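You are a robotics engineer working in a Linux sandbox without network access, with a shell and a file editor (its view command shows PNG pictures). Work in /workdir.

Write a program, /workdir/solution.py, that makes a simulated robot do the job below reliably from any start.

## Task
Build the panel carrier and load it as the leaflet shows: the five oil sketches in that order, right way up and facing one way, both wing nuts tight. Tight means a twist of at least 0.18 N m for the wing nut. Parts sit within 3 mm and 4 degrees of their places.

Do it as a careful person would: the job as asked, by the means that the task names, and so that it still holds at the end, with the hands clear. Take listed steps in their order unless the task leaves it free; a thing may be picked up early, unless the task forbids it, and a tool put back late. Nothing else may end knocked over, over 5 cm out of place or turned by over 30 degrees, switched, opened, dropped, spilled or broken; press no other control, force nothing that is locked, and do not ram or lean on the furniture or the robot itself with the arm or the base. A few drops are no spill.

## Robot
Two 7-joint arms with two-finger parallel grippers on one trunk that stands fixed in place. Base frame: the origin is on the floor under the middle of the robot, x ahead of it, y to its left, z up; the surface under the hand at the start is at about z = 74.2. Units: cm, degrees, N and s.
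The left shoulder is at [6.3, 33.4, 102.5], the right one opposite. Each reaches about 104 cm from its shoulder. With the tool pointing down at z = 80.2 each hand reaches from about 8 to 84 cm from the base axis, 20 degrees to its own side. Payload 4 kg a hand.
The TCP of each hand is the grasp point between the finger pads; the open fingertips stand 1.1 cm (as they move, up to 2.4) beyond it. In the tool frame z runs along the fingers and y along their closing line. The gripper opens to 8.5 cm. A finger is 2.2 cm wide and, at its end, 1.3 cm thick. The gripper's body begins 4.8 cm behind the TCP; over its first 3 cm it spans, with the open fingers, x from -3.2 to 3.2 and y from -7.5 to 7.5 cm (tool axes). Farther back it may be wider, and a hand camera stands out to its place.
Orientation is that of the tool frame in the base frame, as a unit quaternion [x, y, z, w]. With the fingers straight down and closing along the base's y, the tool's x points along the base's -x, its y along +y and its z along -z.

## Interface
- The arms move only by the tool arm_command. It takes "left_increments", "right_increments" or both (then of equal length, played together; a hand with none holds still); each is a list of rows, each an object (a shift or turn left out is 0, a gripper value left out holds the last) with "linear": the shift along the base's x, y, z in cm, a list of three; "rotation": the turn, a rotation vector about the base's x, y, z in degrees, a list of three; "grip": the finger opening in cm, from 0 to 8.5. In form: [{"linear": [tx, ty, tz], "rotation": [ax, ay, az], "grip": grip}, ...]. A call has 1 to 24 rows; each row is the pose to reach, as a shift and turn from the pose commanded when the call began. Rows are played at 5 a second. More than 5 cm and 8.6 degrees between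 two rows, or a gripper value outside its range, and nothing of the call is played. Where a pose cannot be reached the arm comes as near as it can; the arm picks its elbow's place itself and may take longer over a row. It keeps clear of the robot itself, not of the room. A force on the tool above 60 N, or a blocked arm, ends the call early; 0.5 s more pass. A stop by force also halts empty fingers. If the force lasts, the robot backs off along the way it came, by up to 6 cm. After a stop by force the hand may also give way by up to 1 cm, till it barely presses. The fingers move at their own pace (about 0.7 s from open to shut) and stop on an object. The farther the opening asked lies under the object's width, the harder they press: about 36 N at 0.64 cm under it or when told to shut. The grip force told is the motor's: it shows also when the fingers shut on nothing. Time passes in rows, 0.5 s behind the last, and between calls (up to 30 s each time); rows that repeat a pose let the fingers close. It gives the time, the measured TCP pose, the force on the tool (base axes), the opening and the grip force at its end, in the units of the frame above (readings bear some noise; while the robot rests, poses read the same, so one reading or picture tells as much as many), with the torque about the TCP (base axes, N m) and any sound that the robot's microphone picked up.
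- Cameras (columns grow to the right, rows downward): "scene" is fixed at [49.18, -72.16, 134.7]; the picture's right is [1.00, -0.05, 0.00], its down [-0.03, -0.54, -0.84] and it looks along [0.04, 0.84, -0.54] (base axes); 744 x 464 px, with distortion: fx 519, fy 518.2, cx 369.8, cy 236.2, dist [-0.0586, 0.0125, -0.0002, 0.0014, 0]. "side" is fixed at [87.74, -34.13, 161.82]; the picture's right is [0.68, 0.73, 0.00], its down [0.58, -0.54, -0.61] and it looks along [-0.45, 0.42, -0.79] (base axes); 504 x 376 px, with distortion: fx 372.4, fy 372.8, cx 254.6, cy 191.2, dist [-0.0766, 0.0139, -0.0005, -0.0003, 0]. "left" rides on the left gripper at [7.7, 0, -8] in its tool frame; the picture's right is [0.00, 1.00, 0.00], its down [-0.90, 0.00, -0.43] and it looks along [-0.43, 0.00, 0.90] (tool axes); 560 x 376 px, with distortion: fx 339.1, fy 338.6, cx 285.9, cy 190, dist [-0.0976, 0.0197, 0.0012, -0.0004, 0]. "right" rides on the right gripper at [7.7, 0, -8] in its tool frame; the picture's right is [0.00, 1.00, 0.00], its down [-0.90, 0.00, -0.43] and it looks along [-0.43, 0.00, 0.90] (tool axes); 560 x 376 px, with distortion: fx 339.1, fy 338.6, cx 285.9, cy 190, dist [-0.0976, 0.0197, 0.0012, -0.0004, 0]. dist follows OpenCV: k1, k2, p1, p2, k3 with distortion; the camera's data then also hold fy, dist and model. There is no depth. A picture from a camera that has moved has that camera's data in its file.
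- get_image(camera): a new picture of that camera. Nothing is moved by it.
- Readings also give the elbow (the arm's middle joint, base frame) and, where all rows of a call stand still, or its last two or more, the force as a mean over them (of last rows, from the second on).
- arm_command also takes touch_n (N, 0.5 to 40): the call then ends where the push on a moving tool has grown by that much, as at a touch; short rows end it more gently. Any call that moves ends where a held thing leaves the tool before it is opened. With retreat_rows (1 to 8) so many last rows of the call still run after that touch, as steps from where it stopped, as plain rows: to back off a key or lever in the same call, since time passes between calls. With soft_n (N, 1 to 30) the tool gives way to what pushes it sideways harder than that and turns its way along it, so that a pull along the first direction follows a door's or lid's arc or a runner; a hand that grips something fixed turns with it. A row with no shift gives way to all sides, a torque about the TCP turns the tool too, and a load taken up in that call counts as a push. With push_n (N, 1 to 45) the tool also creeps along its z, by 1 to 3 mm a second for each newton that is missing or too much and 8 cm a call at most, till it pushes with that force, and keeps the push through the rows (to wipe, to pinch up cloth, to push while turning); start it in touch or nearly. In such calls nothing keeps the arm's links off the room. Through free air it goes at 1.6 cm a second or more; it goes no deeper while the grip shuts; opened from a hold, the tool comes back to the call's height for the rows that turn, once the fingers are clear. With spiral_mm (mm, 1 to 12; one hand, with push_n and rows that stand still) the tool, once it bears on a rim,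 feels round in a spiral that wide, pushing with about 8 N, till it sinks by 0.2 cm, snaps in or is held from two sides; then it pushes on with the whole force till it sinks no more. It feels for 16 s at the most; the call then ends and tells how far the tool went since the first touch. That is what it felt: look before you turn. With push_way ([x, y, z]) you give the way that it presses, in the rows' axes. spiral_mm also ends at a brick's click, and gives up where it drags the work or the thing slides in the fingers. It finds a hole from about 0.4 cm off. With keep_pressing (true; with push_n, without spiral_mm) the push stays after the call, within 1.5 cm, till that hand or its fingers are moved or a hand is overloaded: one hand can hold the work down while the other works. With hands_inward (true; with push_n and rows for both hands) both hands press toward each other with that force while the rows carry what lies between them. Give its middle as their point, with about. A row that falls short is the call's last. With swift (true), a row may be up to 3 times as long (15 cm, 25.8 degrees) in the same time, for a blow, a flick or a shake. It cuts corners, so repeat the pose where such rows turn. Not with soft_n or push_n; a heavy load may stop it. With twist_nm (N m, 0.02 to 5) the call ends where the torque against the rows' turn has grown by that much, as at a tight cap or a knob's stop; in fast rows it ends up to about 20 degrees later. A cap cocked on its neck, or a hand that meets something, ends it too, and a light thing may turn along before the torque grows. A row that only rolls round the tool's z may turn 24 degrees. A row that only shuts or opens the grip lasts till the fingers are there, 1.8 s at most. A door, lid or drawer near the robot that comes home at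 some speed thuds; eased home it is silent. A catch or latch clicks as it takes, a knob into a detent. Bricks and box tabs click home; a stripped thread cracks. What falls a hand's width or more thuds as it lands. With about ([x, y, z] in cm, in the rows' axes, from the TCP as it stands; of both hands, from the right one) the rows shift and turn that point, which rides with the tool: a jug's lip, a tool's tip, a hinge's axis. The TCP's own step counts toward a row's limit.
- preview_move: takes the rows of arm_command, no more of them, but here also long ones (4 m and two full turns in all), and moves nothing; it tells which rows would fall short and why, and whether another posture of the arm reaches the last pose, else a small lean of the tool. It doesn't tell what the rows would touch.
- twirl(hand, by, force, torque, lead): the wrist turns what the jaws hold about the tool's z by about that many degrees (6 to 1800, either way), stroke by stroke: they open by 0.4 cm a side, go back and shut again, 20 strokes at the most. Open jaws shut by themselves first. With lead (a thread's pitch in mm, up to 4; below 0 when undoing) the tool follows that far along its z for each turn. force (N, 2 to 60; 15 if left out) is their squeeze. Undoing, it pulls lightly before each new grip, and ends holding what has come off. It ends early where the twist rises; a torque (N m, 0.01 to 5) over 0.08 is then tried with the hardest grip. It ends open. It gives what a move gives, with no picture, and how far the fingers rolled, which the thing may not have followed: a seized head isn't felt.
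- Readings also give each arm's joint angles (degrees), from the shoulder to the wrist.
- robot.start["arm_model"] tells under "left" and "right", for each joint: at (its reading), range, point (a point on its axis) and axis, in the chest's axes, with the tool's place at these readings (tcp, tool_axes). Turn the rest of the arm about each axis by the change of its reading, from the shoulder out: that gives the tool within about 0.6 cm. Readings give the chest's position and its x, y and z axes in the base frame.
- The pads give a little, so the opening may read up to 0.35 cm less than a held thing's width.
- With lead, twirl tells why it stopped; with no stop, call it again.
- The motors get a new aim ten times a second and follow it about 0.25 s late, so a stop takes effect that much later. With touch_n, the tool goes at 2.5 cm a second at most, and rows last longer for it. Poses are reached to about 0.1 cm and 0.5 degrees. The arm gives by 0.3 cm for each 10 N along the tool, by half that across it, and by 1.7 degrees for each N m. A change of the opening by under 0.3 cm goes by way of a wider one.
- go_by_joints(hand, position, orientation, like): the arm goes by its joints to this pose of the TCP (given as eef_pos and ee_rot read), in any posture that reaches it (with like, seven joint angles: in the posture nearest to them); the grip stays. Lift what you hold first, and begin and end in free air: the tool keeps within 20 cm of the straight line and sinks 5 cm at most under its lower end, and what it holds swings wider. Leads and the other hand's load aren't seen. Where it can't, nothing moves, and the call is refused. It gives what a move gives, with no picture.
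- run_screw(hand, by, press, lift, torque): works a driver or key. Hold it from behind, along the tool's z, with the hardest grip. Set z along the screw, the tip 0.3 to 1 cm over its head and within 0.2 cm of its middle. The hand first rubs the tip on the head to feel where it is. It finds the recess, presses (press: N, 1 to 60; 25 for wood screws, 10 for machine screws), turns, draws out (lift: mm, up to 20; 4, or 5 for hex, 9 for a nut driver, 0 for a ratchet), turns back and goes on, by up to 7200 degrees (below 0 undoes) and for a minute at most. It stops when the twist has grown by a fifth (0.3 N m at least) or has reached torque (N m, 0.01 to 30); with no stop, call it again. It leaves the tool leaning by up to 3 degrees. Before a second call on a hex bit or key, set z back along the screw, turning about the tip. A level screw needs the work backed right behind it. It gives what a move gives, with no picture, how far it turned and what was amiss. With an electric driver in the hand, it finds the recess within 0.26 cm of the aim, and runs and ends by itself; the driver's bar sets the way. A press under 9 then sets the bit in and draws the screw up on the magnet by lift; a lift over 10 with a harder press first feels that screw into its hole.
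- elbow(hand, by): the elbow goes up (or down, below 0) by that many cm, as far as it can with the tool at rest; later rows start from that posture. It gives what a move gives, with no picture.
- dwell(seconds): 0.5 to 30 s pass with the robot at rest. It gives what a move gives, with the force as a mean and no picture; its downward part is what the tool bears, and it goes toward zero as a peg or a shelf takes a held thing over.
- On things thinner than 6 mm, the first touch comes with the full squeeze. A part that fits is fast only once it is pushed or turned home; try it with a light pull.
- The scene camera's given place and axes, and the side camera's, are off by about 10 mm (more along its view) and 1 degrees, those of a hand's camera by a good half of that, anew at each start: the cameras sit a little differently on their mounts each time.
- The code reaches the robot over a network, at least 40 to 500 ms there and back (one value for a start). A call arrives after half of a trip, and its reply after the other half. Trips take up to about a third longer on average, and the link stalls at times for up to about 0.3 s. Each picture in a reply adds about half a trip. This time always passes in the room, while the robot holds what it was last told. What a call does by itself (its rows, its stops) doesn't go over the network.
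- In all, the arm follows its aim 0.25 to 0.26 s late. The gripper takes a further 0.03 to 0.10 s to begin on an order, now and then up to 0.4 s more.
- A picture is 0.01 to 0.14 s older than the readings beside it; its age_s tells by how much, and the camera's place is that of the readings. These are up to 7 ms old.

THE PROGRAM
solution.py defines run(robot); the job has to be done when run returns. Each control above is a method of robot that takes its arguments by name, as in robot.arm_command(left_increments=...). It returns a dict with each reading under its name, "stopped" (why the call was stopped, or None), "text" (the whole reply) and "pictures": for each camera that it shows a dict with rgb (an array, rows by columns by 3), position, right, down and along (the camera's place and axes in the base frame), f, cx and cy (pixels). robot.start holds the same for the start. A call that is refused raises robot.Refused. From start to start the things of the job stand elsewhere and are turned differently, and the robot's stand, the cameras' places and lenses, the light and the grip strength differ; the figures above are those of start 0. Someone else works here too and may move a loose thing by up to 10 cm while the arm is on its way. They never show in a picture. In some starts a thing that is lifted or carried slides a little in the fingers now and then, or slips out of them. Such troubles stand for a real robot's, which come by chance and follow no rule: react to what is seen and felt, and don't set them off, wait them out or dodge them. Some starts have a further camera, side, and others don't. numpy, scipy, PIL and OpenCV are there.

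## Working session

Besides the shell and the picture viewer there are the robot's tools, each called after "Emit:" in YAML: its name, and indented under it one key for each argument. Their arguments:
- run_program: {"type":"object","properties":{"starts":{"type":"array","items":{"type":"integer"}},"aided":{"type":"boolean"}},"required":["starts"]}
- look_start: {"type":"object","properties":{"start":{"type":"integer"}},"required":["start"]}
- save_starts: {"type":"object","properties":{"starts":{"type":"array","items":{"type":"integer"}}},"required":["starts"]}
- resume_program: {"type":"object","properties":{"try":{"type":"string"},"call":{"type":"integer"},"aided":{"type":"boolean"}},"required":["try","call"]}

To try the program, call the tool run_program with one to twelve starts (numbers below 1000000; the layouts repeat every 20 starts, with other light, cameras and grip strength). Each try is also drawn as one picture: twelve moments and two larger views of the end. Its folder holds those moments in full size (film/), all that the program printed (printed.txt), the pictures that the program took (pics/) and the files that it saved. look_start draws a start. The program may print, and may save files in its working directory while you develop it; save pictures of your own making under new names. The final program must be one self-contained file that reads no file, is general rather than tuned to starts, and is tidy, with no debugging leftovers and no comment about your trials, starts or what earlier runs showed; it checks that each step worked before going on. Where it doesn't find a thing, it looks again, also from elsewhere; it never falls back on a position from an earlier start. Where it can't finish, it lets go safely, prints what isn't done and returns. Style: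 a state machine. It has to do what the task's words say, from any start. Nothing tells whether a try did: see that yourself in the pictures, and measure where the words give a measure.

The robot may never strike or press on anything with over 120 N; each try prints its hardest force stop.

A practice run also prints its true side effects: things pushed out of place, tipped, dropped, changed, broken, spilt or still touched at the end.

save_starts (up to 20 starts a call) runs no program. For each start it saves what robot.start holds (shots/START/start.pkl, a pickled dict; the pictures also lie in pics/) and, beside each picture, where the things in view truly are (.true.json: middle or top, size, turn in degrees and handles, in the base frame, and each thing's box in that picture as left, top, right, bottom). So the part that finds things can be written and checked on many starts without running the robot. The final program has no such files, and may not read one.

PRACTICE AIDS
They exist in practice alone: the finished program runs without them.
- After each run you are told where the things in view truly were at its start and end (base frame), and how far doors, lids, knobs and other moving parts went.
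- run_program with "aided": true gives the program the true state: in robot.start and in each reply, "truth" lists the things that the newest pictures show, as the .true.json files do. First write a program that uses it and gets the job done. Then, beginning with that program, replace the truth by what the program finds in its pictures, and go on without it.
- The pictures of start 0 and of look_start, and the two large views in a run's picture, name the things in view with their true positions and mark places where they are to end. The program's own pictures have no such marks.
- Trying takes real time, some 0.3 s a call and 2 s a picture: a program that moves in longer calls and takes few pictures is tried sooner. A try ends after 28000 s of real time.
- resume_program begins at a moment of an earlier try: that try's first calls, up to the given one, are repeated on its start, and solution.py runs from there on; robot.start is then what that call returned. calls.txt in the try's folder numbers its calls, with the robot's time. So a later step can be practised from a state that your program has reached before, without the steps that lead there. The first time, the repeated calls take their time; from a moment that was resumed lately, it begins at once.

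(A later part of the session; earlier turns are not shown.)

```bash
cd /workdir; cat src/c_vision.py
```

```text
# ---------------------------------------------------------------- pictures

TABLE_COLOUR = np.array([108.0, 126.0, 108.0])
HUES = {'red': 3, 'yellow': 44, 'green': 128, 'blue': 214, 'purple': 272}
HARDBOARD_HUE = 25


def told_pose(picture):
    return from_axes(picture['position'], [picture['right'], picture['down'], picture['along']])


class Eye:
    """A hand camera: its mount as told, the error of that mount, and its colour balance."""

    def __init__(self, mount):
        self.mount, self.error, self.gain, self.calibrated = mount, np.zeros(6), np.ones(3), False


class View:
    """One picture of a hand camera."""

    def __init__(self, picture, eye, opening):
        self.eye = eye
        self.rgb = np.asarray(picture['rgb'])[..., :3].astype(np.uint8)
        self.size = np.array(self.rgb.shape[1::-1])
        self.focus = np.array([picture['f'], picture.get('fy', picture['f'])], float)
        self.centre = np.array([picture['cx'], picture['cy']], float)
        self.distortion = np.array(picture.get('dist', np.zeros(5)), float)
        self.told = told_pose(picture)
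        self.tool = self.told @ inverse(eye.mount)
        self.fingers = Solids(fingers(opening))

    def camera(self, error=None):
        error = self.eye.error if error is None else error
        return self.told @ pose(error[:3], error[3:6])

    def project(self, points):
        camera = self.camera()
        local = (points - camera[:3, 3]) @ camera[:3, :3]
        x, y = np.moveaxis(local[..., :2] / np.maximum(local[..., 2:], 1e-3), -1, 0)
        k1, k2, p1, p2, k3 = self.distortion
        r2 = np.minimum(x * x + y * y, 2.0)
        radial = 1 + r2 * (k1 + r2 * (k2 + r2 * k3))
        bent = [x * radial + 2 * p1 * x * y + p2 * (r2 + 2 * x * x), y * radial + p1 * (r2 + 2 * y * y) + 2 * p2 * x * y]
        return np.stack(bent, -1) * self.focus + self.centre

    def inside(self, pixels, margin=0):
        return ((pixels >= margin) & (pixels <= self.size - 1 - margin)).all(-1)

    def unblocked(self, points, others=()):
        """Which points lie in the picture, with neither the fingers nor another thing in front."""
        eye = self.camera()[:3, 3]
        free = self.inside(self.project(points), 4)
        for solids, place, grow in [(self.fingers, self.tool, 0.12)] + [(t.shape, t.pose, 0.06) for t in others]:
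            back = inverse(place)
            free[free] = ~solids.hides(apply(back, points[free]), apply(back, eye), grow)
        return free

    def finger_mask(self):
        mask = np.zeros(self.rgb.shape[:2], np.uint8)
        for solid in self.fingers.solids:
            pixels = np.clip(self.project(apply(self.tool, solid)), -3000, 3000)
            cv2.fillConvexPoly(mask, cv2.convexHull(pixels.astype(np.int32)), 1)
        return cv2.dilate(mask, np.ones((9, 9), np.uint8)) > 0

    def table_mask(self):
        ratio = np.log((self.balanced(1.5) + 1) / TABLE_COLOUR)
        tint = np.linalg.norm(ratio[..., ::2] - ratio[..., 1:2], axis=2)
        green = (tint < 0.11) & (ratio[..., 1] > -0.9) & (ratio[..., 1] < 0.4) & ~self.finger_mask()
        green = cv2.morphologyEx(green.astype(np.uint8), cv2.MORPH_OPEN, np.ones((5, 5)))
        green = cv2.morphologyEx(green, cv2.MORPH_CLOSE, np.ones((9, 9)))
        return cv2.erode(green, np.ones((9, 9)), borderValue=0)

    def balanced(self, blur=0.6):
        return cv2.GaussianBlur(self.rgb.astype(np.float32), (0, 0), blur) * self.eye.gain.astype(np.float32)

    def cue(self, name):
        """A picture that is bright where a thing of that stuff or colour shows."""
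        rgb = self.balanced()
        if name == 'wood':
            return np.clip((rgb[..., 0] - 110) / 100, 0, 1)
        if name == 'paper':
            return np.clip((rgb.min(2) - 115) / 40, 0, 1)
        return paint(rgb, name)


def paint(rgb, colour):
    """How much each pixel looks like that paint, from 0 to 1."""
    hue, saturation, value = cv2.split(cv2.cvtColor(rgb.astype(np.float32) / 255, cv2.COLOR_RGB2HSV))
    width, least = {'red': (10, 0.3), 'yellow': (12, 0.45), 'green': (35, 0.22)}.get(colour, (24, 0.2))
    likeness = np.clip(1.5 - np.abs(wrap(hue - HUES[colour])) / width, 0, 1)
    return likeness * np.clip((saturation - least) / 0.15, 0, 1) * np.clip((value - 0.1) / 0.1, 0, 1)


def bare(rgb):
    """How much each pixel looks like the hardboard of a sketch's back, from 0 to 1."""
    hue, saturation, _ = cv2.split(cv2.cvtColor(rgb.astype(np.float32) / 255, cv2.COLOR_RGB2HSV))
    return np.clip(2.5 - np.abs(hue - HARDBOARD_HUE) / 5, 0, 1) * np.clip((saturation - 0.2) / 0.1, 0, 1)


def sample(image, pixels, method=cv2.INTER_LINEAR):
    return cv2.remap(image, pixels.astype(np.float32), None, method)


class Plan:
    """A level grid over the table, onto which pictures are laid."""

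    def __init__(self, low, high, step):
        self.low, self.step = np.array(low, float), step
        self.xy = np.stack(np.meshgrid(*(np.arange(a, b, step) for a, b in zip(low, high)), indexing='ij'), -1)

    def point(self, index):
        return self.low + self.step * np.asarray(index)

    def pixels(self, view, z):
        return view.project(np.dstack([self.xy, np.full(self.xy.shape[:2], z)]))


# ---------------------------------------------------------------- calibrating a hand camera on the table's grain

def balance(eye, views, table_z):
    """Sets the eye's gain so that the commonest colour on the table becomes TABLE_COLOUR."""
    plan = Plan((36, -50), (70, 50), 0.7)
    colours = []
    for view in views:
        pixels = plan.pixels(view, table_z)
        free = sample((~view.finger_mask()).astype(np.float32), pixels) > 0.99
        colours.append(sample(cv2.blur(view.rgb, (5, 5)), pixels)[free])
    colours = np.log(np.vstack(colours) + 1.0)
    tints = colours[:, ::2] - colours[:, 1:2]
    near = np.ones(len(colours), bool)
    for radius in (0.2, 0.1, 0.07, 0.07):
        near = np.linalg.norm(tints - np.median(tints[near], 0), axis=1) < radius
    eye.gain = TABLE_COLOUR / np.exp(np.median(colours[near], 0))


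def table_grain(view, plan, z):
    pixels = plan.pixels(view, z)
    mask = sample(view.table_mask(), pixels, cv2.INTER_NEAREST).astype(np.float32)
    grey = sample(np.log(view.rgb.astype(np.float32).mean(2) + 10), pixels, cv2.INTER_CUBIC) * mask
    fine, coarse = (cv2.GaussianBlur(grey, (0, 0), s) / (cv2.GaussianBlur(mask, (0, 0), s) + 1e-6) for s in (1, 4))
    return (fine - coarse) * mask, mask


def match_grain(first, second, reach, half=16, cell=32):
    """Pairs of grid indices where two laid-out pictures show the same patch of table."""
    shared = cv2.erode(first[1] * second[1], np.ones((2 * half + 1,) * 2), borderValue=0)
    detail = cv2.cornerMinEigenVal(first[0], half) * shared
    border = half + reach
    spots = []
    for row, column in itertools.product(*(range(border, n - border - cell, cell) for n in detail.shape)):
        _, best, _, (u, v) = cv2.minMaxLoc(detail[row:row + cell, column:column + cell])
        if best > 0:
            spots.append((best, row + v, column + u))
    pairs = []
    for _, row, column in sorted(spots, reverse=True)[:40]:
        score = cv2.matchTemplate(second[0][row - border:row + border + 1, column - border:column + border + 1],
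                                  first[0][row - half:row + half + 1, column - half:column + half + 1],
                                  cv2.TM_CCOEFF_NORMED)
        _, best, _, (u, v) = cv2.minMaxLoc(score)
        if best < 0.65 or min(u, v) == 0 or max(u, v) == 2 * reach:
            continue
        near = score[v - 1:v + 2, u - 1:u + 2].astype(float)
        slope = np.array([near[2, 1] - near[0, 1], near[1, 2] - near[1, 0]]) / 2
        mixed = (near[2, 2] + near[0, 0] - near[0, 2] - near[2, 0]) / 4
        bend = np.array([[near[2, 1] + near[0, 1] - 2 * best, mixed], [mixed, near[1, 2] + near[1, 0] - 2 * best]])
        if np.linalg.det(bend) > 1e-6:
            shift = np.array([v, u]) - reach - np.linalg.solve(bend, slope)
            pairs.append(((row, column), (row + shift[0], column + shift[1])))
    return pairs


def calibrate(eye, views, table_z):
    """Sets the eye's mount error so that all views agree on the table.

    Returns the table's height and the median disagreement, or None where too little table shows.
    """
    balance(eye, views, table_z)
    plan = Plan((18, -60), (85, 60), 0.125)
    prior = np.array([1, 1, 1, 1, 1, 1, 2.0])
    start = np.r_[np.zeros(6), table_z]
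    for reach in (22, 4):
        grains = [table_grain(view, plan, table_z) for view in views]
        matches = [(i, j, *plan.point(pair)) for i, j in itertools.combinations(range(len(views)), 2)
                   for pair in match_grain(grains[i], grains[j], reach)]
        if len(matches) < 100:
            return None
        which = np.array([match[:2] for match in matches])
        points = np.dstack([np.array([match[2:] for match in matches]), np.full(which.shape, table_z)])
        cameras = np.array([view.camera() for view in views])[which]
        rays = np.einsum('mkji,mkj->mki', cameras[..., :3, :3], points - cameras[..., :3, 3])

        def disagreement(values):
            moved = np.array([view.camera(values) for view in views])[which]
            ways = np.einsum('mkij,mkj->mki', moved[..., :3, :3], rays)
            hits = moved[..., :2, 3] + ways[..., :2] * ((values[6] - moved[..., 2, 3]) / ways[..., 2])[..., None]
            return np.r_[(hits[:, 0] - hits[:, 1]).ravel(), 0.02 * (values - start) / prior]

        values = np.r_[eye.error, table_z]
        for scale in (0.3, 0.04):
            values = least_squares(disagreement, values, loss='cauchy', f_scale=scale).x
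        eye.error, table_z = values[:6], float(values[6])
    return table_z, float(np.median(np.abs(disagreement(values))))


# ---------------------------------------------------------------- finding things from above

def footprint(shape, level, margin):
    """The template of a shape's plan at a level: a function giving (inside, counts) for points of its frame."""
    def template(xy):
        points = np.c_[xy, np.full(len(xy), level)]
        inside = shape.clearance(points) < 0
        for centre, radius in shape.holes:
            inside &= np.linalg.norm(xy - centre[:2], axis=1) > radius
        return inside, (np.abs(xy) < shape.high[:2] + margin).all(1)
    return template


def top_edge(xy):
    """The template of a sketch: paint on its top edge, and none behind or beside it."""
    x, y = np.abs(xy[:, 0]), xy[:, 1]
    return (x < 7.5) & (y < 0.2), (y > -0.3) & (y < np.where(x < 7.5, 1.0, 0.2)) & (x < 10)


def lower_edge(xy):
    """The template of the leaflet: paper behind its lower edge, and none before or beside it."""
    half = LEAFLET_WIDTH / 2
    x, y = np.abs(xy[:, 0]), xy[:, 1]
    return (y > 0) & (x < half), (y > -2.5) & (y < 1.5) & (x < half + 3)


def candidates(views, cue, z, template, radius, yaws, region, count=8):
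    """Upright poses at height z where the template best fits the cue, as (score, pose), best first."""
    step = min(0.16 + radius / 55, 0.5)
    plan = Plan(np.subtract(region[0], radius), np.add(region[1], radius), step)
    total, weight = 0, 1e-6
    for view in views:
        pixels = plan.pixels(view, z)
        seen = sample((~view.finger_mask()).astype(np.float32), pixels)
        total, weight = total + seen * sample(view.cue(cue), pixels), weight + seen
    image = (total / weight).astype(np.float32)
    half = int(radius / step)
    size = [fft.next_fast_len(n, real=True) for n in image.shape]
    spectrum, squares = fft.rfft2(image, size), fft.rfft2(image * image, size)
    offsets = np.stack(np.meshgrid(*[np.arange(-half, half + 1) * step] * 2, indexing='ij'), -1)

    def correlate(source, kernel):
        return fft.irfft2(source * kernel, size)[2 * half:image.shape[0], 2 * half:image.shape[1]]

    centres = plan.xy[half:-half, half:-half]
    best, best_yaw = np.zeros((2, *centres.shape[:2]))
    for yaw in np.arange(*yaws, math.degrees(2 * step / radius)):
        local = offsets.reshape(-1, 2) @ upright((0, 0, 0), yaw)[:2, :2]
        inside, counts = (a.reshape(offsets.shape[:2])[::-1, ::-1].astype(np.float32) for a in template(local))
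        area = counts.sum()
        wanted = (inside - (inside * counts).sum() / area) * counts
        window = fft.rfft2(counts / area, size)
        variance = np.maximum(correlate(squares, window) - correlate(spectrum, window) ** 2, 0)
        score = correlate(spectrum, fft.rfft2(wanted, size)) / np.sqrt((wanted ** 2).sum() * area * (variance + 0.01))
        best_yaw[score > best] = yaw
        best = np.maximum(best, score)
    found = []
    for _ in range(count):
        index = np.unravel_index(best.argmax(), best.shape)
        found.append((float(best[index]), upright((*centres[index], z), best_yaw[index])))
        best[np.linalg.norm(centres - centres[index], axis=2) < max(1.5, radius / 4)] = 0
    return found


# ---------------------------------------------------------------- fitting a shape's edges to pictures

def edge_samples(parts, place, view, others):
    """The visible edge samples of some parts (things posed relative to place), as Shape.outline gives them."""
    placed = [Thing(part.name, part.shape, place @ part.pose) for part in parts]
    samples = []
    for part, there in zip(parts, placed):
        rows = part.shape.outline(apply(inverse(there.pose), view.camera()[:3, 3]))
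        blockers = [thing for thing in placed if thing is not there] + list(others)
        rows = rows[view.unblocked(apply(there.pose, rows[:, :3]), blockers)]
        turn = part.pose[:3, :3].T
        samples.append(np.c_[apply(part.pose, rows[:, :3]), rows[:, 3:6] @ turn, rows[:, 6:9] @ turn, rows[:, 9]])
    return np.vstack(samples)


def uncrowded(pixels, along, across):
    """Leaves out samples beside which another edge runs so close that the two would blur into one."""
    keep = np.ones(len(pixels), bool)
    i, j = cKDTree(pixels).query_pairs(4.0, output_type='ndarray').T
    gap = np.abs(((pixels[i] - pixels[j]) * across[i]).sum(1))
    crowded = (gap > 0.8) & (gap < 3.0) & (np.abs((along[i] * along[j]).sum(1)) > 0.9)
    keep[i[crowded]] = keep[j[crowded]] = False
    return keep


def edge_profiles(image, pixels, along, across, reach):
    """For each sample, how steeply the colour changes at each half pixel across it, one step beyond the reach."""
    steps = np.arange(-reach - 1, reach + 1.01, 0.5)
    line = pixels[:, None] + steps[None, :, None] * across[:, None]
    colours = sum(sample(image, line + k * along[:, None], cv2.INTER_CUBIC) for k in (-1, 0, 1)) / 3
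    return np.linalg.norm(colours[:, 2:] - colours[:, :-2], axis=2)


def ridges(profiles):
    """How clear an edge (0 to 1) lies at each half pixel within the reach."""
    here = profiles[:, 1:-1]
    return np.clip((here - 6) / 24, 0, 1) * ((here >= profiles[:, :-2]) & (here >= profiles[:, 2:]))


def clearest_edges(profiles, reach):
    """For each sample, the offset of its clearest edge, and how clear that is."""
    steps, clarity, rows = np.arange(-reach, reach + 0.01, 0.5), ridges(profiles), np.arange(len(profiles))
    best = (np.sqrt(profiles[:, 1:-1]) * (clarity > 0) / (1 + (steps / reach) ** 2)).argmax(1)
    before, here, after = (profiles[rows, best + k] for k in range(3))
    offset = steps[best] + 0.25 * (before - after) / np.minimum(before + after - 2 * here, -1e-6)
    return np.clip(offset, -reach, reach), clarity[rows, best]


def vote(slopes, profiles, weights, freedom, reach):
    """The change of pose that lays most samples on edges at once, so that no edge is taken for its neighbour."""
    spread = np.minimum(freedom, 0.5 * reach / (np.percentile(np.abs(slopes), 95, axis=0) + 1e-9))
    every = len(slopes) // 500 + 1
    slopes, weights, marks = slopes[::every], weights[::every], np.pad(ridges(profiles[::every]), ((0, 0), (1, 1)))
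    rows, random = np.arange(len(slopes)), np.random.default_rng(0)
    best = np.zeros((1, 6))
    for scale, blur in ((1.0, 3.0), (0.3, 2.0), (0.1, 1.5)):
        worth = np.minimum(cv2.GaussianBlur(marks, (13, 1), blur) * 2.5 * blur, 1) * weights[:, None]
        tries = np.repeat(best, 1200 // len(best), 0) + scale * spread * random.normal(size=(1200, 6))
        tries[:len(best)] = best
        columns = np.clip(np.rint(2 * (tries @ slopes.T + reach) + 1), 0, marks.shape[1] - 1).astype(int)
        merit = worth[rows, columns].sum(1) / weights.sum() - 0.01 * np.square(tries / freedom).sum(1)
        best = tries[np.argsort(-merit)[:20]]
    return best[0]


class Fit:
    """A fitted pose, with the share of its visible edges that the pictures bear out: of all, and of those across it."""

    def __init__(self, place, support=0.0, cross_support=0.0):
        self.pose, self.support, self.cross_support = place, support, cross_support


def fit_edges(parts, guess, views, freedom, others=(), reach=9, pivot=(0, 0, 0), colour=None):
    """Fits the parts' edges to the views. freedom: how far the guess may be off, along and about its axes.

    reach: how many pixels from the guess edges are sought. With a colour, all that is not of that colour is dimmed first.
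    """
    def moved(values):
        return guess @ pose(np.add(pivot, values[:3]), values[3:6]) @ pose(np.negative(pivot))

    def measure(view, image, values, reach):
        """Rows for the samples in one view: how each value shifts it, its weight, its way, and its profile."""
        place = moved(values)
        samples = edge_samples(parts, place, view, others)
        if len(samples) < 5:
            return []
        points = samples[:, :3]
        pixels = view.project(apply(place, points))
        along = unit(view.project(apply(place, points + 0.01 * samples[:, 3:6])) - pixels)
        across = along[:, ::-1] * (-1, 1)
        shifted = [apply(moved(values + 0.01 * axis), points) for axis in np.eye(7)[:6]]
        shifted.append(apply(place, points + 0.01 * samples[:, 6:9]))
        slopes = ((view.project(np.array(shifted)) - pixels) * across).sum(2).T / 0.01
        slopes[:, 6] = np.sign(slopes[:, 6])
        profiles = edge_profiles(image, pixels + values[6] * slopes[:, 6:] * across, along, across, reach)
        return np.c_[slopes, samples[:, [9, 4]], profiles][uncrowded(pixels, along, across)]

    images = [view.balanced() * (0.3 + 0.7 * view.cue(colour)[..., None] if colour else 1) for view in views]
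    # The seventh value is how many pixels too wide a silhouette looks.
    stiffness = np.diag(0.3 / np.square([*freedom, 0.3]))
    values = np.zeros(7)
    for reach in (reach, 4, 3, 2, 2):
        rows = [row for view, image in zip(views, images) for row in measure(view, image, values, reach)]
        if len(rows) < 10:
            return Fit(guess)
        rows = np.array(rows)
        slopes, (weights, crosswise), profiles = rows[:, :7], rows[:, 7:9].T, rows[:, 9:]
        if reach > 6:
            values[:6] = vote(slopes[:, :6], profiles, weights, np.array(freedom), reach)
            continue
        offsets, clarity = clearest_edges(profiles, reach)
        change = np.zeros(7)
        for scale in np.geomspace(reach, max(0.7, reach / 4), 8):
            weighted = slopes * (weights * clarity / (1 + ((offsets - slopes @ change) / scale) ** 2))[:, None]
            change = np.linalg.solve(weighted.T @ slopes + stiffness, weighted.T @ offsets - stiffness @ values)
        values = values + change
    borne_out = (np.abs(offsets - slopes @ change) < 1) * clarity
    return Fit(moved(values), *(float(borne_out @ w / (w.sum() + 1e-6)) for w in (weights, weights * crosswise ** 2)))


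def alone(shape):
    return [Thing('', shape, np.eye(4))]
```

```bash
cd /workdir; cat src/d_hand.py src/e_scene.py
```

```text
# ---------------------------------------------------------------- moving a hand

DOWN = pose(turn=(0, 180, 0))
ROWS_PER_CALL = 20
EASY_REACH, FULL_REACH, LEAST_REACH = 69.0, 73.0, 27.0


def pointing_down(position, yaw, pitch=0.0):
    """A tool pose with the fingers down. At yaw 0 the camera is on the -x side; pitch -25 aims it straight down."""
    return upright(position, yaw) @ pose(turn=(0, -pitch, 0)) @ DOWN


def lean_and_yaw(tool):
    """Splits a tool's orientation into a yaw about the vertical and the lean (a rotation vector) that follows it."""
    axis = np.cross(-UP, tool[:3, 2])
    lean = unit(axis) * math.degrees(math.atan2(np.linalg.norm(axis), -tool[2, 2]))
    return lean, yaw_of(pose(turn=-lean) @ tool @ DOWN)


class Hand:
    """One arm with its gripper and camera."""

    def __init__(self, robot, name):
        self.robot, self.name = robot, name
        self.side = 1 if name == 'left' else -1
        start = robot.start
        model = start['arm_model'][name]
        chest = from_axes(start['chest position'], start['chest axes'])
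        self.shoulder = apply(chest, model['point'][1])
        self.roll_sign = -np.sign(np.dot(model['axis'][6], model['tool_axes'][2]))
        self.reading, self.bias = start, np.eye(4)
        self.easy_angles = self.angles
        self.eye = Eye(CAMERA_MOUNT)

    def read_pose(self):
        matrix = pose(self.reading[self.name + '_eef_pos'])
        matrix[:3, :3] = Rotation.from_quat(self.reading[self.name + '_ee_rot']).as_matrix()
        return matrix

    @property
    def tool(self):
        """The tool's pose as read, less the small bias that the last picture's camera pose showed."""
        return self.read_pose() @ self.bias

    @property
    def opening(self):
        return self.reading[self.name + '_width']

    @property
    def force(self):
        return np.array(self.reading.get(self.name + '_mean force') or self.reading[self.name + '_ft_force'])

    @property
    def torque(self):
        return np.array(self.reading[self.name + '_wrist_torque'])

    @property
    def angles(self):
        return list(self.reading[self.name + '_joint angles'])

    @property
    def wrist(self):
        """About the present twist, told by the last joint and so not limited to one turn."""
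        return 180 + self.roll_sign * self.angles[6]

    def stretch(self, tool):
        """The distance from the shoulder to the wrist at a tool pose."""
        return float(np.linalg.norm(apply(tool, (0, 0, -WRIST_BACK)) - self.shoulder))

    def bearing(self, position):
        return math.degrees(math.atan2(position[1] - self.shoulder[1], position[0] - self.shoulder[0]))

    def twist(self, tool):
        """The tool's yaw from the arm's bearing, 0 to 360: the wrist's range ends near both of these."""
        return (lean_and_yaw(tool)[1] - self.bearing(tool[:3, 3])) % 360

    def within_reach(self, tool):
        """The pose, leaned outward as far as the arm needs to reach it easily."""
        axis = unit(np.cross(tool[:3, 3] - self.shoulder, UP))
        for lean in range(0, 61):
            leaned = pose(tool[:3, 3], lean * axis) @ pose(-tool[:3, 3]) @ tool
            if self.stretch(leaned) <= EASY_REACH:
                break
        return leaned

    def path(self, target, step, turn_step):
        """Poses from the present one to the target; the wrist turns the way that its range allows."""
        twist = self.wrist + wrap(self.twist(self.tool) - self.wrist)
        here, there = self.tool[:3, 3], target[:3, 3]
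        (lean, yaw), (new_lean, new_yaw) = lean_and_yaw(self.tool), lean_and_yaw(target)
        turn = wrap(new_yaw - yaw)
        if abs(turn) > 12 or distance(self.tool, target) > 5:
            turn = self.twist(target) + self.bearing(there) - twist - self.bearing(here)
        count = max(1, math.ceil(np.linalg.norm(there - here) / step),
                    math.ceil(math.hypot(turn, np.linalg.norm(new_lean - lean)) / turn_step))
        return [pose(here + share * (there - here), lean + share * (new_lean - lean))
                @ pointing_down((0, 0, 0), yaw + share * turn) for share in np.arange(1, count + 1) / count]

    def play(self, poses, grip=None, **options):
        """One call through these poses. Returns why it was stopped, or None."""
        tool = self.tool
        rows = [{'linear': (p[:3, 3] - tool[:3, 3]).tolist(), 'rotation': turn_of(p @ inverse(tool)).tolist()}
                for p in poses]
        if grip is not None:
            for row in rows:
                row['grip'] = min(float(grip), 8.5)
        self.reading = self.robot.arm_command(**{self.name + '_increments': rows}, **options)
        stopped = self.reading['stopped']
        miss = inverse(poses[-1]) @ self.tool
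        if not stopped and (np.linalg.norm(miss[:3, 3]) > 0.8 or np.linalg.norm(turn_of(miss)) > 3):
            stopped = 'fell short'
        return stopped

    def move(self, target, grip=None, step=3.5, turn_step=8.0, rest=1, **options):
        """Goes straight to a pose. Returns why it was stopped, or None."""
        poses = self.path(target, step, turn_step)
        calls = math.ceil(len(poses) / ROWS_PER_CALL)
        for k in range(calls):
            part = poses[k * len(poses) // calls:(k + 1) * len(poses) // calls]
            stopped = self.play(part + part[-1:] * (rest if k == calls - 1 else 0), grip, **options)
            if stopped:
                return stopped
        return None

    def shift(self, by, **options):
        return self.move(pose(by) @ self.tool, **options)

    def roll(self, by, step, **options):
        """Turns the downward tool about the vertical, counterclockwise from above for by > 0."""
        count = math.ceil(abs(by) / step)
        return self.play([self.tool @ upright((0, 0, 0), -by * (k + 1) / count) for k in range(count)], **options)

    def unwind(self):
        """Goes back to an easy posture, a little higher, if the shoulder's joints have wound near their ends."""
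        if max(abs(angle) for angle in self.angles[:5:2]) > 140:
            tool = self.within_reach(lifted(self.tool, 6))
            self.reading = self.robot.go_by_joints(
                hand=self.name, position=tool[:3, 3].tolist(), like=self.easy_angles[:6] + self.angles[6:],
                orientation=Rotation.from_matrix(tool[:3, :3]).as_quat().tolist())

    def set_grip(self, opening):
        return self.play([self.tool] * 2, opening)

    def view(self):
        picture = self.robot.get_image(camera=self.name)['pictures'][self.name]
        view = View(picture, self.eye, self.opening)
        bias = inverse(self.read_pose()) @ view.tool
        if np.linalg.norm(bias[:3, 3]) < 0.2 and np.linalg.norm(turn_of(bias)) < 0.5:
            self.bias = bias
        return view

    def viewpoint(self, target, yaw, pitch, span):
        """The tool pose from which the camera has the target a little above the picture's middle, at that distance."""
        camera = pointing_down((0, 0, 0), yaw, pitch) @ self.eye.mount
        return pointing_down(np.asarray(target) - apply(camera, span * unit((0, -0.1, 1))), yaw, pitch)


# ---------------------------------------------------------------- what stands where

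TABLE = ((18, -58), (84, 55))
# How far a guess may be off, along and about a thing's own axes.
ON_TABLE = (0.5, 0.5, 0.01, 0.02, 0.02, 5)
IN_STAND = (0.5, 0.5, 0.01, 1.0, 0.02, 5)
IN_CARRIER = (0.3, 0.3, 0.2, 0.3, 0.3, 2)
LEAST_SUPPORT = 0.4


class Look:
    """How a kind of thing is searched for: by a template of some cue at a level over its foot."""

    def __init__(self, cue, level, template, radius, yaws, least_score, foot=0.0, freedom=ON_TABLE):
        self.cue, self.level, self.template, self.radius, self.yaws = cue, level, template, radius, yaws
        self.least_score, self.foot, self.freedom = least_score, foot, freedom


LOOKS = {
    'base': Look('wood', 1.5, footprint(BASE, 1.0, 1.5), 14.5, (0, 180), 0.55),
    'board': Look('wood', BOARD_TOP, footprint(BOARD, 10.8, 1.0), 7.2, (0, 360), 0.55),
    'handle': Look('wood', BAR_TOP, footprint(HANDLE, 1.0, 1.0), 12.0, (0, 180), 0.5),
    'nut': Look('yellow', 1.3, footprint(NUT, 0.97, 1.2), 3.8, (0, 180), 0.45),
    'leaflet': Look('paper', 0.0, lower_edge, 24.5, (-135, -45), 0.6),
    **{colour: Look(colour, SKETCH_TOP, top_edge, 10.0, (0, 360), 0.5, SLOT_Z, IN_STAND) for colour in HUES},
}


def best_views(views, shape, place, count=6):
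    points = apply(place, shape.points[::7])
    merit = [view.unblocked(points).mean() / np.linalg.norm(view.camera()[:3, 3] - place[:3, 3]) ** 0.5
             for view in views]
    return [views[k] for k in np.argsort(merit)[::-1][:count] if merit[k] > 0.02]


def gap_between(shape, place, other):
    """About how far a shape at a place is from another thing."""
    relative = inverse(other.pose) @ place
    reach = np.linalg.norm(shape.corners, axis=1).max() + np.linalg.norm(other.shape.corners, axis=1).max()
    if np.linalg.norm(relative[:3, 3]) > reach + 5:
        return 5.0
    return min(other.shape.clearance(apply(relative, shape.points)).min(),
               shape.clearance(apply(inverse(relative), other.shape.points)).min())


class Scene:
    """The things of the job. The carrier is the base with all that has been fitted to it."""

    def __init__(self, table_z):
        self.table_z = table_z
        self.base, self.handle = Thing('base', BASE, np.eye(4)), Thing('handle', HANDLE)
        self.leaflet = Thing('leaflet', LEAFLET)
        self.boards = [Thing('board', BOARD) for _ in range(2)]
        self.nuts = [Thing('nut', NUT) for _ in range(2)]
        self.sketches = {colour: Thing(colour, SKETCH) for colour in HUES}
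        self.stand, self.table = Thing('stand', STAND), Thing('table', None, np.eye(4))
        self.sought = [*self.boards, self.handle, self.leaflet, *self.sketches.values(), *self.nuts]
        self.things = [self.base, self.stand, *self.sought]
        self.carrier, self.order, self.slots = [self.base], None, {}

    def loose(self):
        return [thing for thing in self.sought if thing not in self.carrier]

    def parts_of(self, host):
        return self.carrier if host is self.base else [host]

    def others(self, *left_out):
        return [thing for thing in self.things if thing.pose is not None and thing not in left_out]

    def carrier_parts(self):
        return [Thing(part.name, part.shape, inverse(self.base.pose) @ part.pose) for part in self.carrier]

    def move_carrier(self, place):
        change = place @ inverse(self.base.pose)
        for part in self.carrier:
            part.pose = change @ part.pose

    def room(self, shape, place, *left_out):
        return min(gap_between(shape, place, thing) for thing in self.others(*left_out))

    def facing(self, sketch, place, views):
        """Above 0 if the views show that a sketch at that place has its paint in front (-y), below 0 if behind."""
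        votes = []
        for view in views:
            camera = unit(apply(inverse(place), view.camera()[:3, 3]) - SKETCH_TOP * UP)
            if abs(camera[1]) > 0.12:
                side = np.sign(camera[1])
                face = apply(place, [(x, 0.22 * side, z) for x in range(-6, 7) for z in range(3, 10)])
                rgb = sample(view.balanced(), view.project(face)[None])
                votes += list(side * (bare(rgb) - paint(rgb, sketch.name))[0, view.unblocked(face, self.others(sketch))])
        return sum(votes) / (len(votes) + 20)

    def level(self, place, foot=0.0):
        return upright((*place[:2, 3], self.table_z + foot), yaw_of(place))

    def fit_loose(self, thing, guess, views):
        look, top = LOOKS[thing.name], thing.shape.high * UP
        fit = fit_edges(alone(thing.shape), self.level(guess, look.foot), views, look.freedom, self.others(thing), 14,
                        top, thing.colour)
        return Fit(self.level(fit.pose @ pose(top), look.foot), fit.support, fit.cross_support)

    def fit_carrier(self, guess, views, *left_out):
        return fit_edges(self.carrier_parts(), self.level(guess), views, ON_TABLE, self.others(*self.carrier, *left_out))

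    def guesses(self, thing, views, region):
        """The likely places of a loose thing in a region, with their scores, best first."""
        look = LOOKS[thing.name]
        z = self.table_z + look.foot + look.level
        found = [(score, self.level(place, look.foot))
                 for score, place in candidates(views, look.cue, z, look.template, look.radius, look.yaws, region)]
        return [(score, place) for score, place in found if score > look.least_score and not self.taken(thing, place)]

    def search(self, thing, views, guesses):
        """The pose, near one of the guesses, that the views bear out best, or None."""
        if thing.colour and guesses:
            guesses = [(guesses[0][0], guesses[0][1] @ pose((along, 0, 0))) for along in (0, -1.3, 1.3)]
        found = []
        for score, place in guesses:
            fit = self.fit_loose(thing, place, best_views(views, thing.shape, place))
            if fit.support > LEAST_SUPPORT:
                found.append((score + fit.support, fit.pose))
            if len(found) == 3:
                break
        if not found:
            return None
        place = max(found, key=lambda entry: entry[0])[1]
        if thing.colour and self.facing(thing, place, views) < 0:
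            return place @ HALF_TURN
        return place

    def search_carrier(self, views, region=TABLE, *left_out):
        """Looks for the carrier by its base and by the tops of its boards. Returns whether it was found."""
        fits = []
        for shape, name in ((BASE, 'base'), (BOARD, 'board')):
            look, parts = LOOKS[name], [part for part in self.carrier_parts() if part.shape is shape]
            if not parts:
                continue
            z = self.table_z + parts[0].pose[2, 3] + look.level
            for _, place in candidates(views, look.cue, z, look.template, look.radius, look.yaws, region, count=3):
                for turn in (np.eye(4), HALF_TURN):
                    guess = self.level(place @ inverse(parts[0].pose) @ turn)
                    fit = self.fit_carrier(guess, best_views(views, BASE, guess), *left_out)
                    if fit.support > LEAST_SUPPORT + 0.1:
                        turned = abs(yaw_of(inverse(self.base.pose) @ fit.pose))
                        fits.append((fit.support - 0.03 * turned / 180, fit.pose))
        if fits:
            self.move_carrier(max(fits, key=lambda entry: entry[0])[1])
        return bool(fits)

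    def search_loose(self, things, views, region=TABLE):
        """Finds some loose things anew. Returns those that were not found; they keep their last pose."""
        last = {thing: thing.pose for thing in things}
        # The sketches hide one another, so all are placed roughly before any is fitted.
        for thing in things:
            thing.pose = None
        rough = {sketch: self.guesses(sketch, views, region) for sketch in things if sketch.colour}
        for sketch, guesses in rough.items():
            sketch.pose = guesses[0][1] if guesses else None
        self.place_stand()
        for thing in things:
            thing.pose = self.search(thing, views, rough[thing] if thing.colour else self.guesses(thing, views, region))
        self.place_stand()
        unseen = [thing for thing in things if thing.pose is None]
        for thing in unseen:
            thing.pose = last[thing]
        return unseen

    def place_stand(self):
        """The stand lies under its sketches: in their middle while it is full, and after that it moves with them."""
        inside = [sketch for sketch in self.sketches.values() if sketch.pose is not None and sketch not in self.carrier]
        if len(inside) == len(self.sketches):
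            middle = np.median([sketch.pose[:2, 3] for sketch in inside], 0)
            self.stand.pose = upright((*middle, self.table_z), yaw_of(inside[0].pose))
            self.slots = {sketch: apply(inverse(self.stand.pose), sketch.pose[:3, 3]) for sketch in inside}
        elif inside and self.slots:
            yaw = yaw_of(self.stand.pose) + wrap(yaw_of(inside[0].pose) - yaw_of(self.stand.pose), 180)
            self.stand.pose = upright(inside[0].pose[:3, 3], yaw) @ pose(-self.slots[inside[0]])

    def taken(self, thing, place):
        """Whether the thing at that place would lie inside another one."""
        core = apply(place, (thing.shape.solids[0] + thing.shape.solids[0].mean(0)) / 2)
        core = np.vstack([core, core.mean(0)])
        return any(other.shape.clearance(apply(inverse(other.pose), core)).min() < 0
                   for other in self.others(thing, self.stand))
```

```bash
cd /workdir; cat src/f_plan.py
```

```text
# ---------------------------------------------------------------- choosing a hand and a grasp

STROKE_START, LIFT = 280.0, 8.0


class Grip:
    """One way to hold a kind of part, over its centre of mass.

    width: between the pads; opening: to come down with; tips: the fingers' least height over the part's foot;
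    middle: the height at which the pads bear; pitches, yaws: turns of the hand about its closing line and about
    the vertical, the best pitch first; looks: level shifts of the tool, in its own axes, that show the seat well.
    """

    def __init__(self, width, opening, tips, middle, pitches=(0,), yaws=(0, 180), looks=((-4, 0), (0, 0))):
        self.width, self.opening, self.tips, self.middle = width, opening, tips, middle
        self.pitches, self.yaws, self.looks = pitches, yaws, looks
        self.hand_shape = Shape(hand_solids(opening), spacing=0.7)

    def grasps(self):
        """Tool poses in the part's frame, each with a cost."""
        for pitch, yaw in itertools.product(self.pitches, self.yaws):
            tool = pointing_down(self.middle * UP, yaw, pitch)
            beyond = (self.middle - self.tips - 1.1 * abs(tool[2, 0])) / -tool[2, 2]
            yield tool @ pose((beyond - fingertip(self.width)) * UP), abs(pitch - self.pitches[0]) / 5


# The first grip of each kind is the one for fitting; the others only serve to fetch a part from an awkward place.
GRIPS = {
    BOARD: [Grip(2.4, 4.2, 7.4, 9.1, (0, 15, -10), looks=((-7, 0), (0, 0))),
            Grip(2.4, 4.2, 7.4, 9.1, (30, -25))],
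    SKETCH: [Grip(0.4, 2.2, 6.6, 8.3, (5, 15, 25, -12), looks=((-5, 4), (-2, 0)))],
    HANDLE: [Grip(0.9, 3.0, 1.9, GRIP_Z, (-15, -25, 0), looks=((-2, 4), (0, 0))),
             Grip(0.9, 3.0, 2.4, GRIP_Z, (20, 35, -35))],
    NUT: [Grip(0.4, 2.2, 1.15, 1.7),
          Grip(0.4, 2.2, 1.1, 1.7, (15, -15, 30, -30)),
          Grip(3.72, 5.2, 0.3, 1.58, (0, 15, -15, 30, -30, 45, -45), yaws=(90, 270))],
}


def strain(hand, tool):
    """How ill a pose suits an arm; infinite where the arm cannot take it."""
    stretch, twist = hand.stretch(tool), abs(hand.twist(tool) - 180)
    if not LEAST_REACH < stretch < FULL_REACH or twist > 162:
        return math.inf
    return max(0, stretch - 62) ** 2 / 25 + max(0, 38 - stretch) ** 2 / 25 + (twist / 130) ** 4


class Transfer:
    """Taking a part with a hand and a grasp (a pose in the part's frame) to a seat in a host's frame."""

    def __init__(self, part, hand, grip, grasp, host, seat):
        self.part, self.hand, self.grip, self.grasp, self.host, self.seat = part, hand, grip, grasp, host, seat
        self.cost = 0.0

    @property
    def fitting(self):
        return self.host.shape is BASE

    @property
    def entry(self):
        """How far over its seat the part first meets what guides it."""
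        if not self.fitting:
            return STAND.high[2] - SLOT_Z if self.part.colour else 0.0
        return (HOUSING_Z + BOARD_TOP if self.part.colour else ROD_TOP) - self.seat[2, 3]

    def take(self, height=0.0):
        """The tool's pose for taking the part, raised by a height."""
        return lifted(self.part.pose @ self.grasp, height)

    def put(self, height=0.0):
        """The tool's pose with the part in its seat, raised by a height."""
        return lifted(self.host.pose @ self.seat @ self.grasp, height)

    def held_pose(self):
        return self.hand.tool @ inverse(self.grasp)

    def misfit(self):
        """The held part's pose in the frame of its seat."""
        return inverse(self.host.pose @ self.seat) @ self.held_pose()

    def overlap(self):
        """How far the fingers reach down over the part's top."""
        tips = apply(self.grasp, [(x, 0, fingertip(self.grip.width)) for x in (-1.1, 1.1)])
        return self.part.shape.high[2] - tips[:, 2].min()

    def put_strain(self):
        cost = strain(self.hand, self.put(self.entry + 0.8))
        if self.fitting and self.part.shape is NUT:
            cost += abs(self.hand.twist(self.put()) - STROKE_START) / 10
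        return cost

    def cramp(self, scene, tool, *left_out):
        """How little room the open hand has on its way down to a pose; infinite where it has none."""
        room = min(scene.room(self.grip.hand_shape, lifted(tool, height), self.part, *left_out)
                   for height in (0, 3, 6, 10))
        return 30 * max(0.0, 1.0 - room) if room > 0.2 else math.inf


def plan(scene, hands, part, host, seats, grips):
    """The easiest transfer of a part to one of the seats, or None."""
    options = []
    for hand, grip in itertools.product(hands, grips):
        for grasp, cost in grip.grasps():
            best = min((Transfer(part, hand, grip, grasp, host, seat) for seat in seats), key=Transfer.put_strain)
            best.cost = cost + best.put_strain() + max(strain(hand, best.take(height)) for height in (0, LIFT))
            if best.cost < math.inf:
                best.cost += best.cramp(scene, best.take()) + best.cramp(scene, best.put(), *scene.parts_of(host))
            if best.cost < math.inf:
                options.append(best)
    return min(options, key=lambda option: option.cost, default=None)


def next_parts(scene):
    """The parts of the leaflet's first step that is not done."""
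    steps = [scene.boards, *([scene.sketches[colour]] for colour in scene.order), [scene.handle], scene.nuts]
    return next(filter(None, ([part for part in step if part not in scene.carrier] for step in steps)), [])


def free_seats(scene, part):
    """The places in the carrier that are open to a part, each as a list of poses that are equally right."""
    if part.shape is BOARD:
        seats = [[upright((side * (ROD_X + BORE_Y), 0, HOUSING_Z), side * 90)] for side in (-1, 1)]
    elif part.shape is NUT:
        seats = [[upright((side * ROD_X, 0, NUT_SEAT_Z), yaw) for yaw in range(0, 360, 10)] for side in (-1, 1)]
    elif part.shape is HANDLE:
        seats = [[upright((0, 0, HOUSING_Z + BOARD_TOP), yaw) for yaw in (0, 180)]]
    else:
        seats = [[pose((0, (2 - scene.order.index(part.colour)) * GROOVE_PITCH, DECK_Z))]]
    filled = [other.pose for other in scene.carrier if other.shape is part.shape]
    return [poses for poses in seats if all(distance(scene.base.pose @ poses[0], place) > 1 for place in filled)]


def plan_fitting(scene, hands, parts):
    """The transfer of one of these like parts into the carrier that leaves the other one easy too, or None."""
    pairings = [[plan(scene, hands, part, scene.base, seats, GRIPS[part.shape][:1]) for part, seats in zip(parts, order)]
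                for order in itertools.permutations(free_seats(scene, parts[0]))]
    best = min(pairings, key=lambda pairing: sum(option.cost if option else 1000 for option in pairing))
    return min(filter(None, best), key=lambda option: option.cost, default=None)


def free_spots(scene, part):
    """Upright poses on the table with room round the part, the nearest first. They lie among the other things."""
    x, y = np.array([thing.pose[:2, 3] for thing in scene.others(scene.leaflet)]).T
    spots = [upright((a, b, scene.table_z), 0) for a in np.arange(x.min(), x.max() + 1, 3.0)
             for b in np.arange(y.min(), y.max() + 8, 3.0)]
    for spot in sorted(spots, key=lambda spot: distance(spot, part.pose)):
        for yaw in range(0, 360 if part.shape is BOARD else 180, 45):
            if scene.room(part.shape, spot @ upright((0, 0, 0), yaw), part) > 3:
                yield spot @ upright((0, 0, 0), yaw)


def plan_relay(scene, hands, part):
    """A transfer of the part to a spot on the table from which it can be fitted, or None."""
    origin = part.pose
    if not plan(scene, hands, part, scene.table, [origin], GRIPS[part.shape]):
        return None
    for spot in itertools.islice(free_spots(scene, part), 150):
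        part.pose = spot
        onward = plan_fitting(scene, hands, [part])
        part.pose = origin
        if onward and onward.cramp(scene, spot @ onward.grasp) == 0:
            relay = plan(scene, hands, part, scene.table, [spot], GRIPS[part.shape])
            if relay:
                return relay
    return None
```

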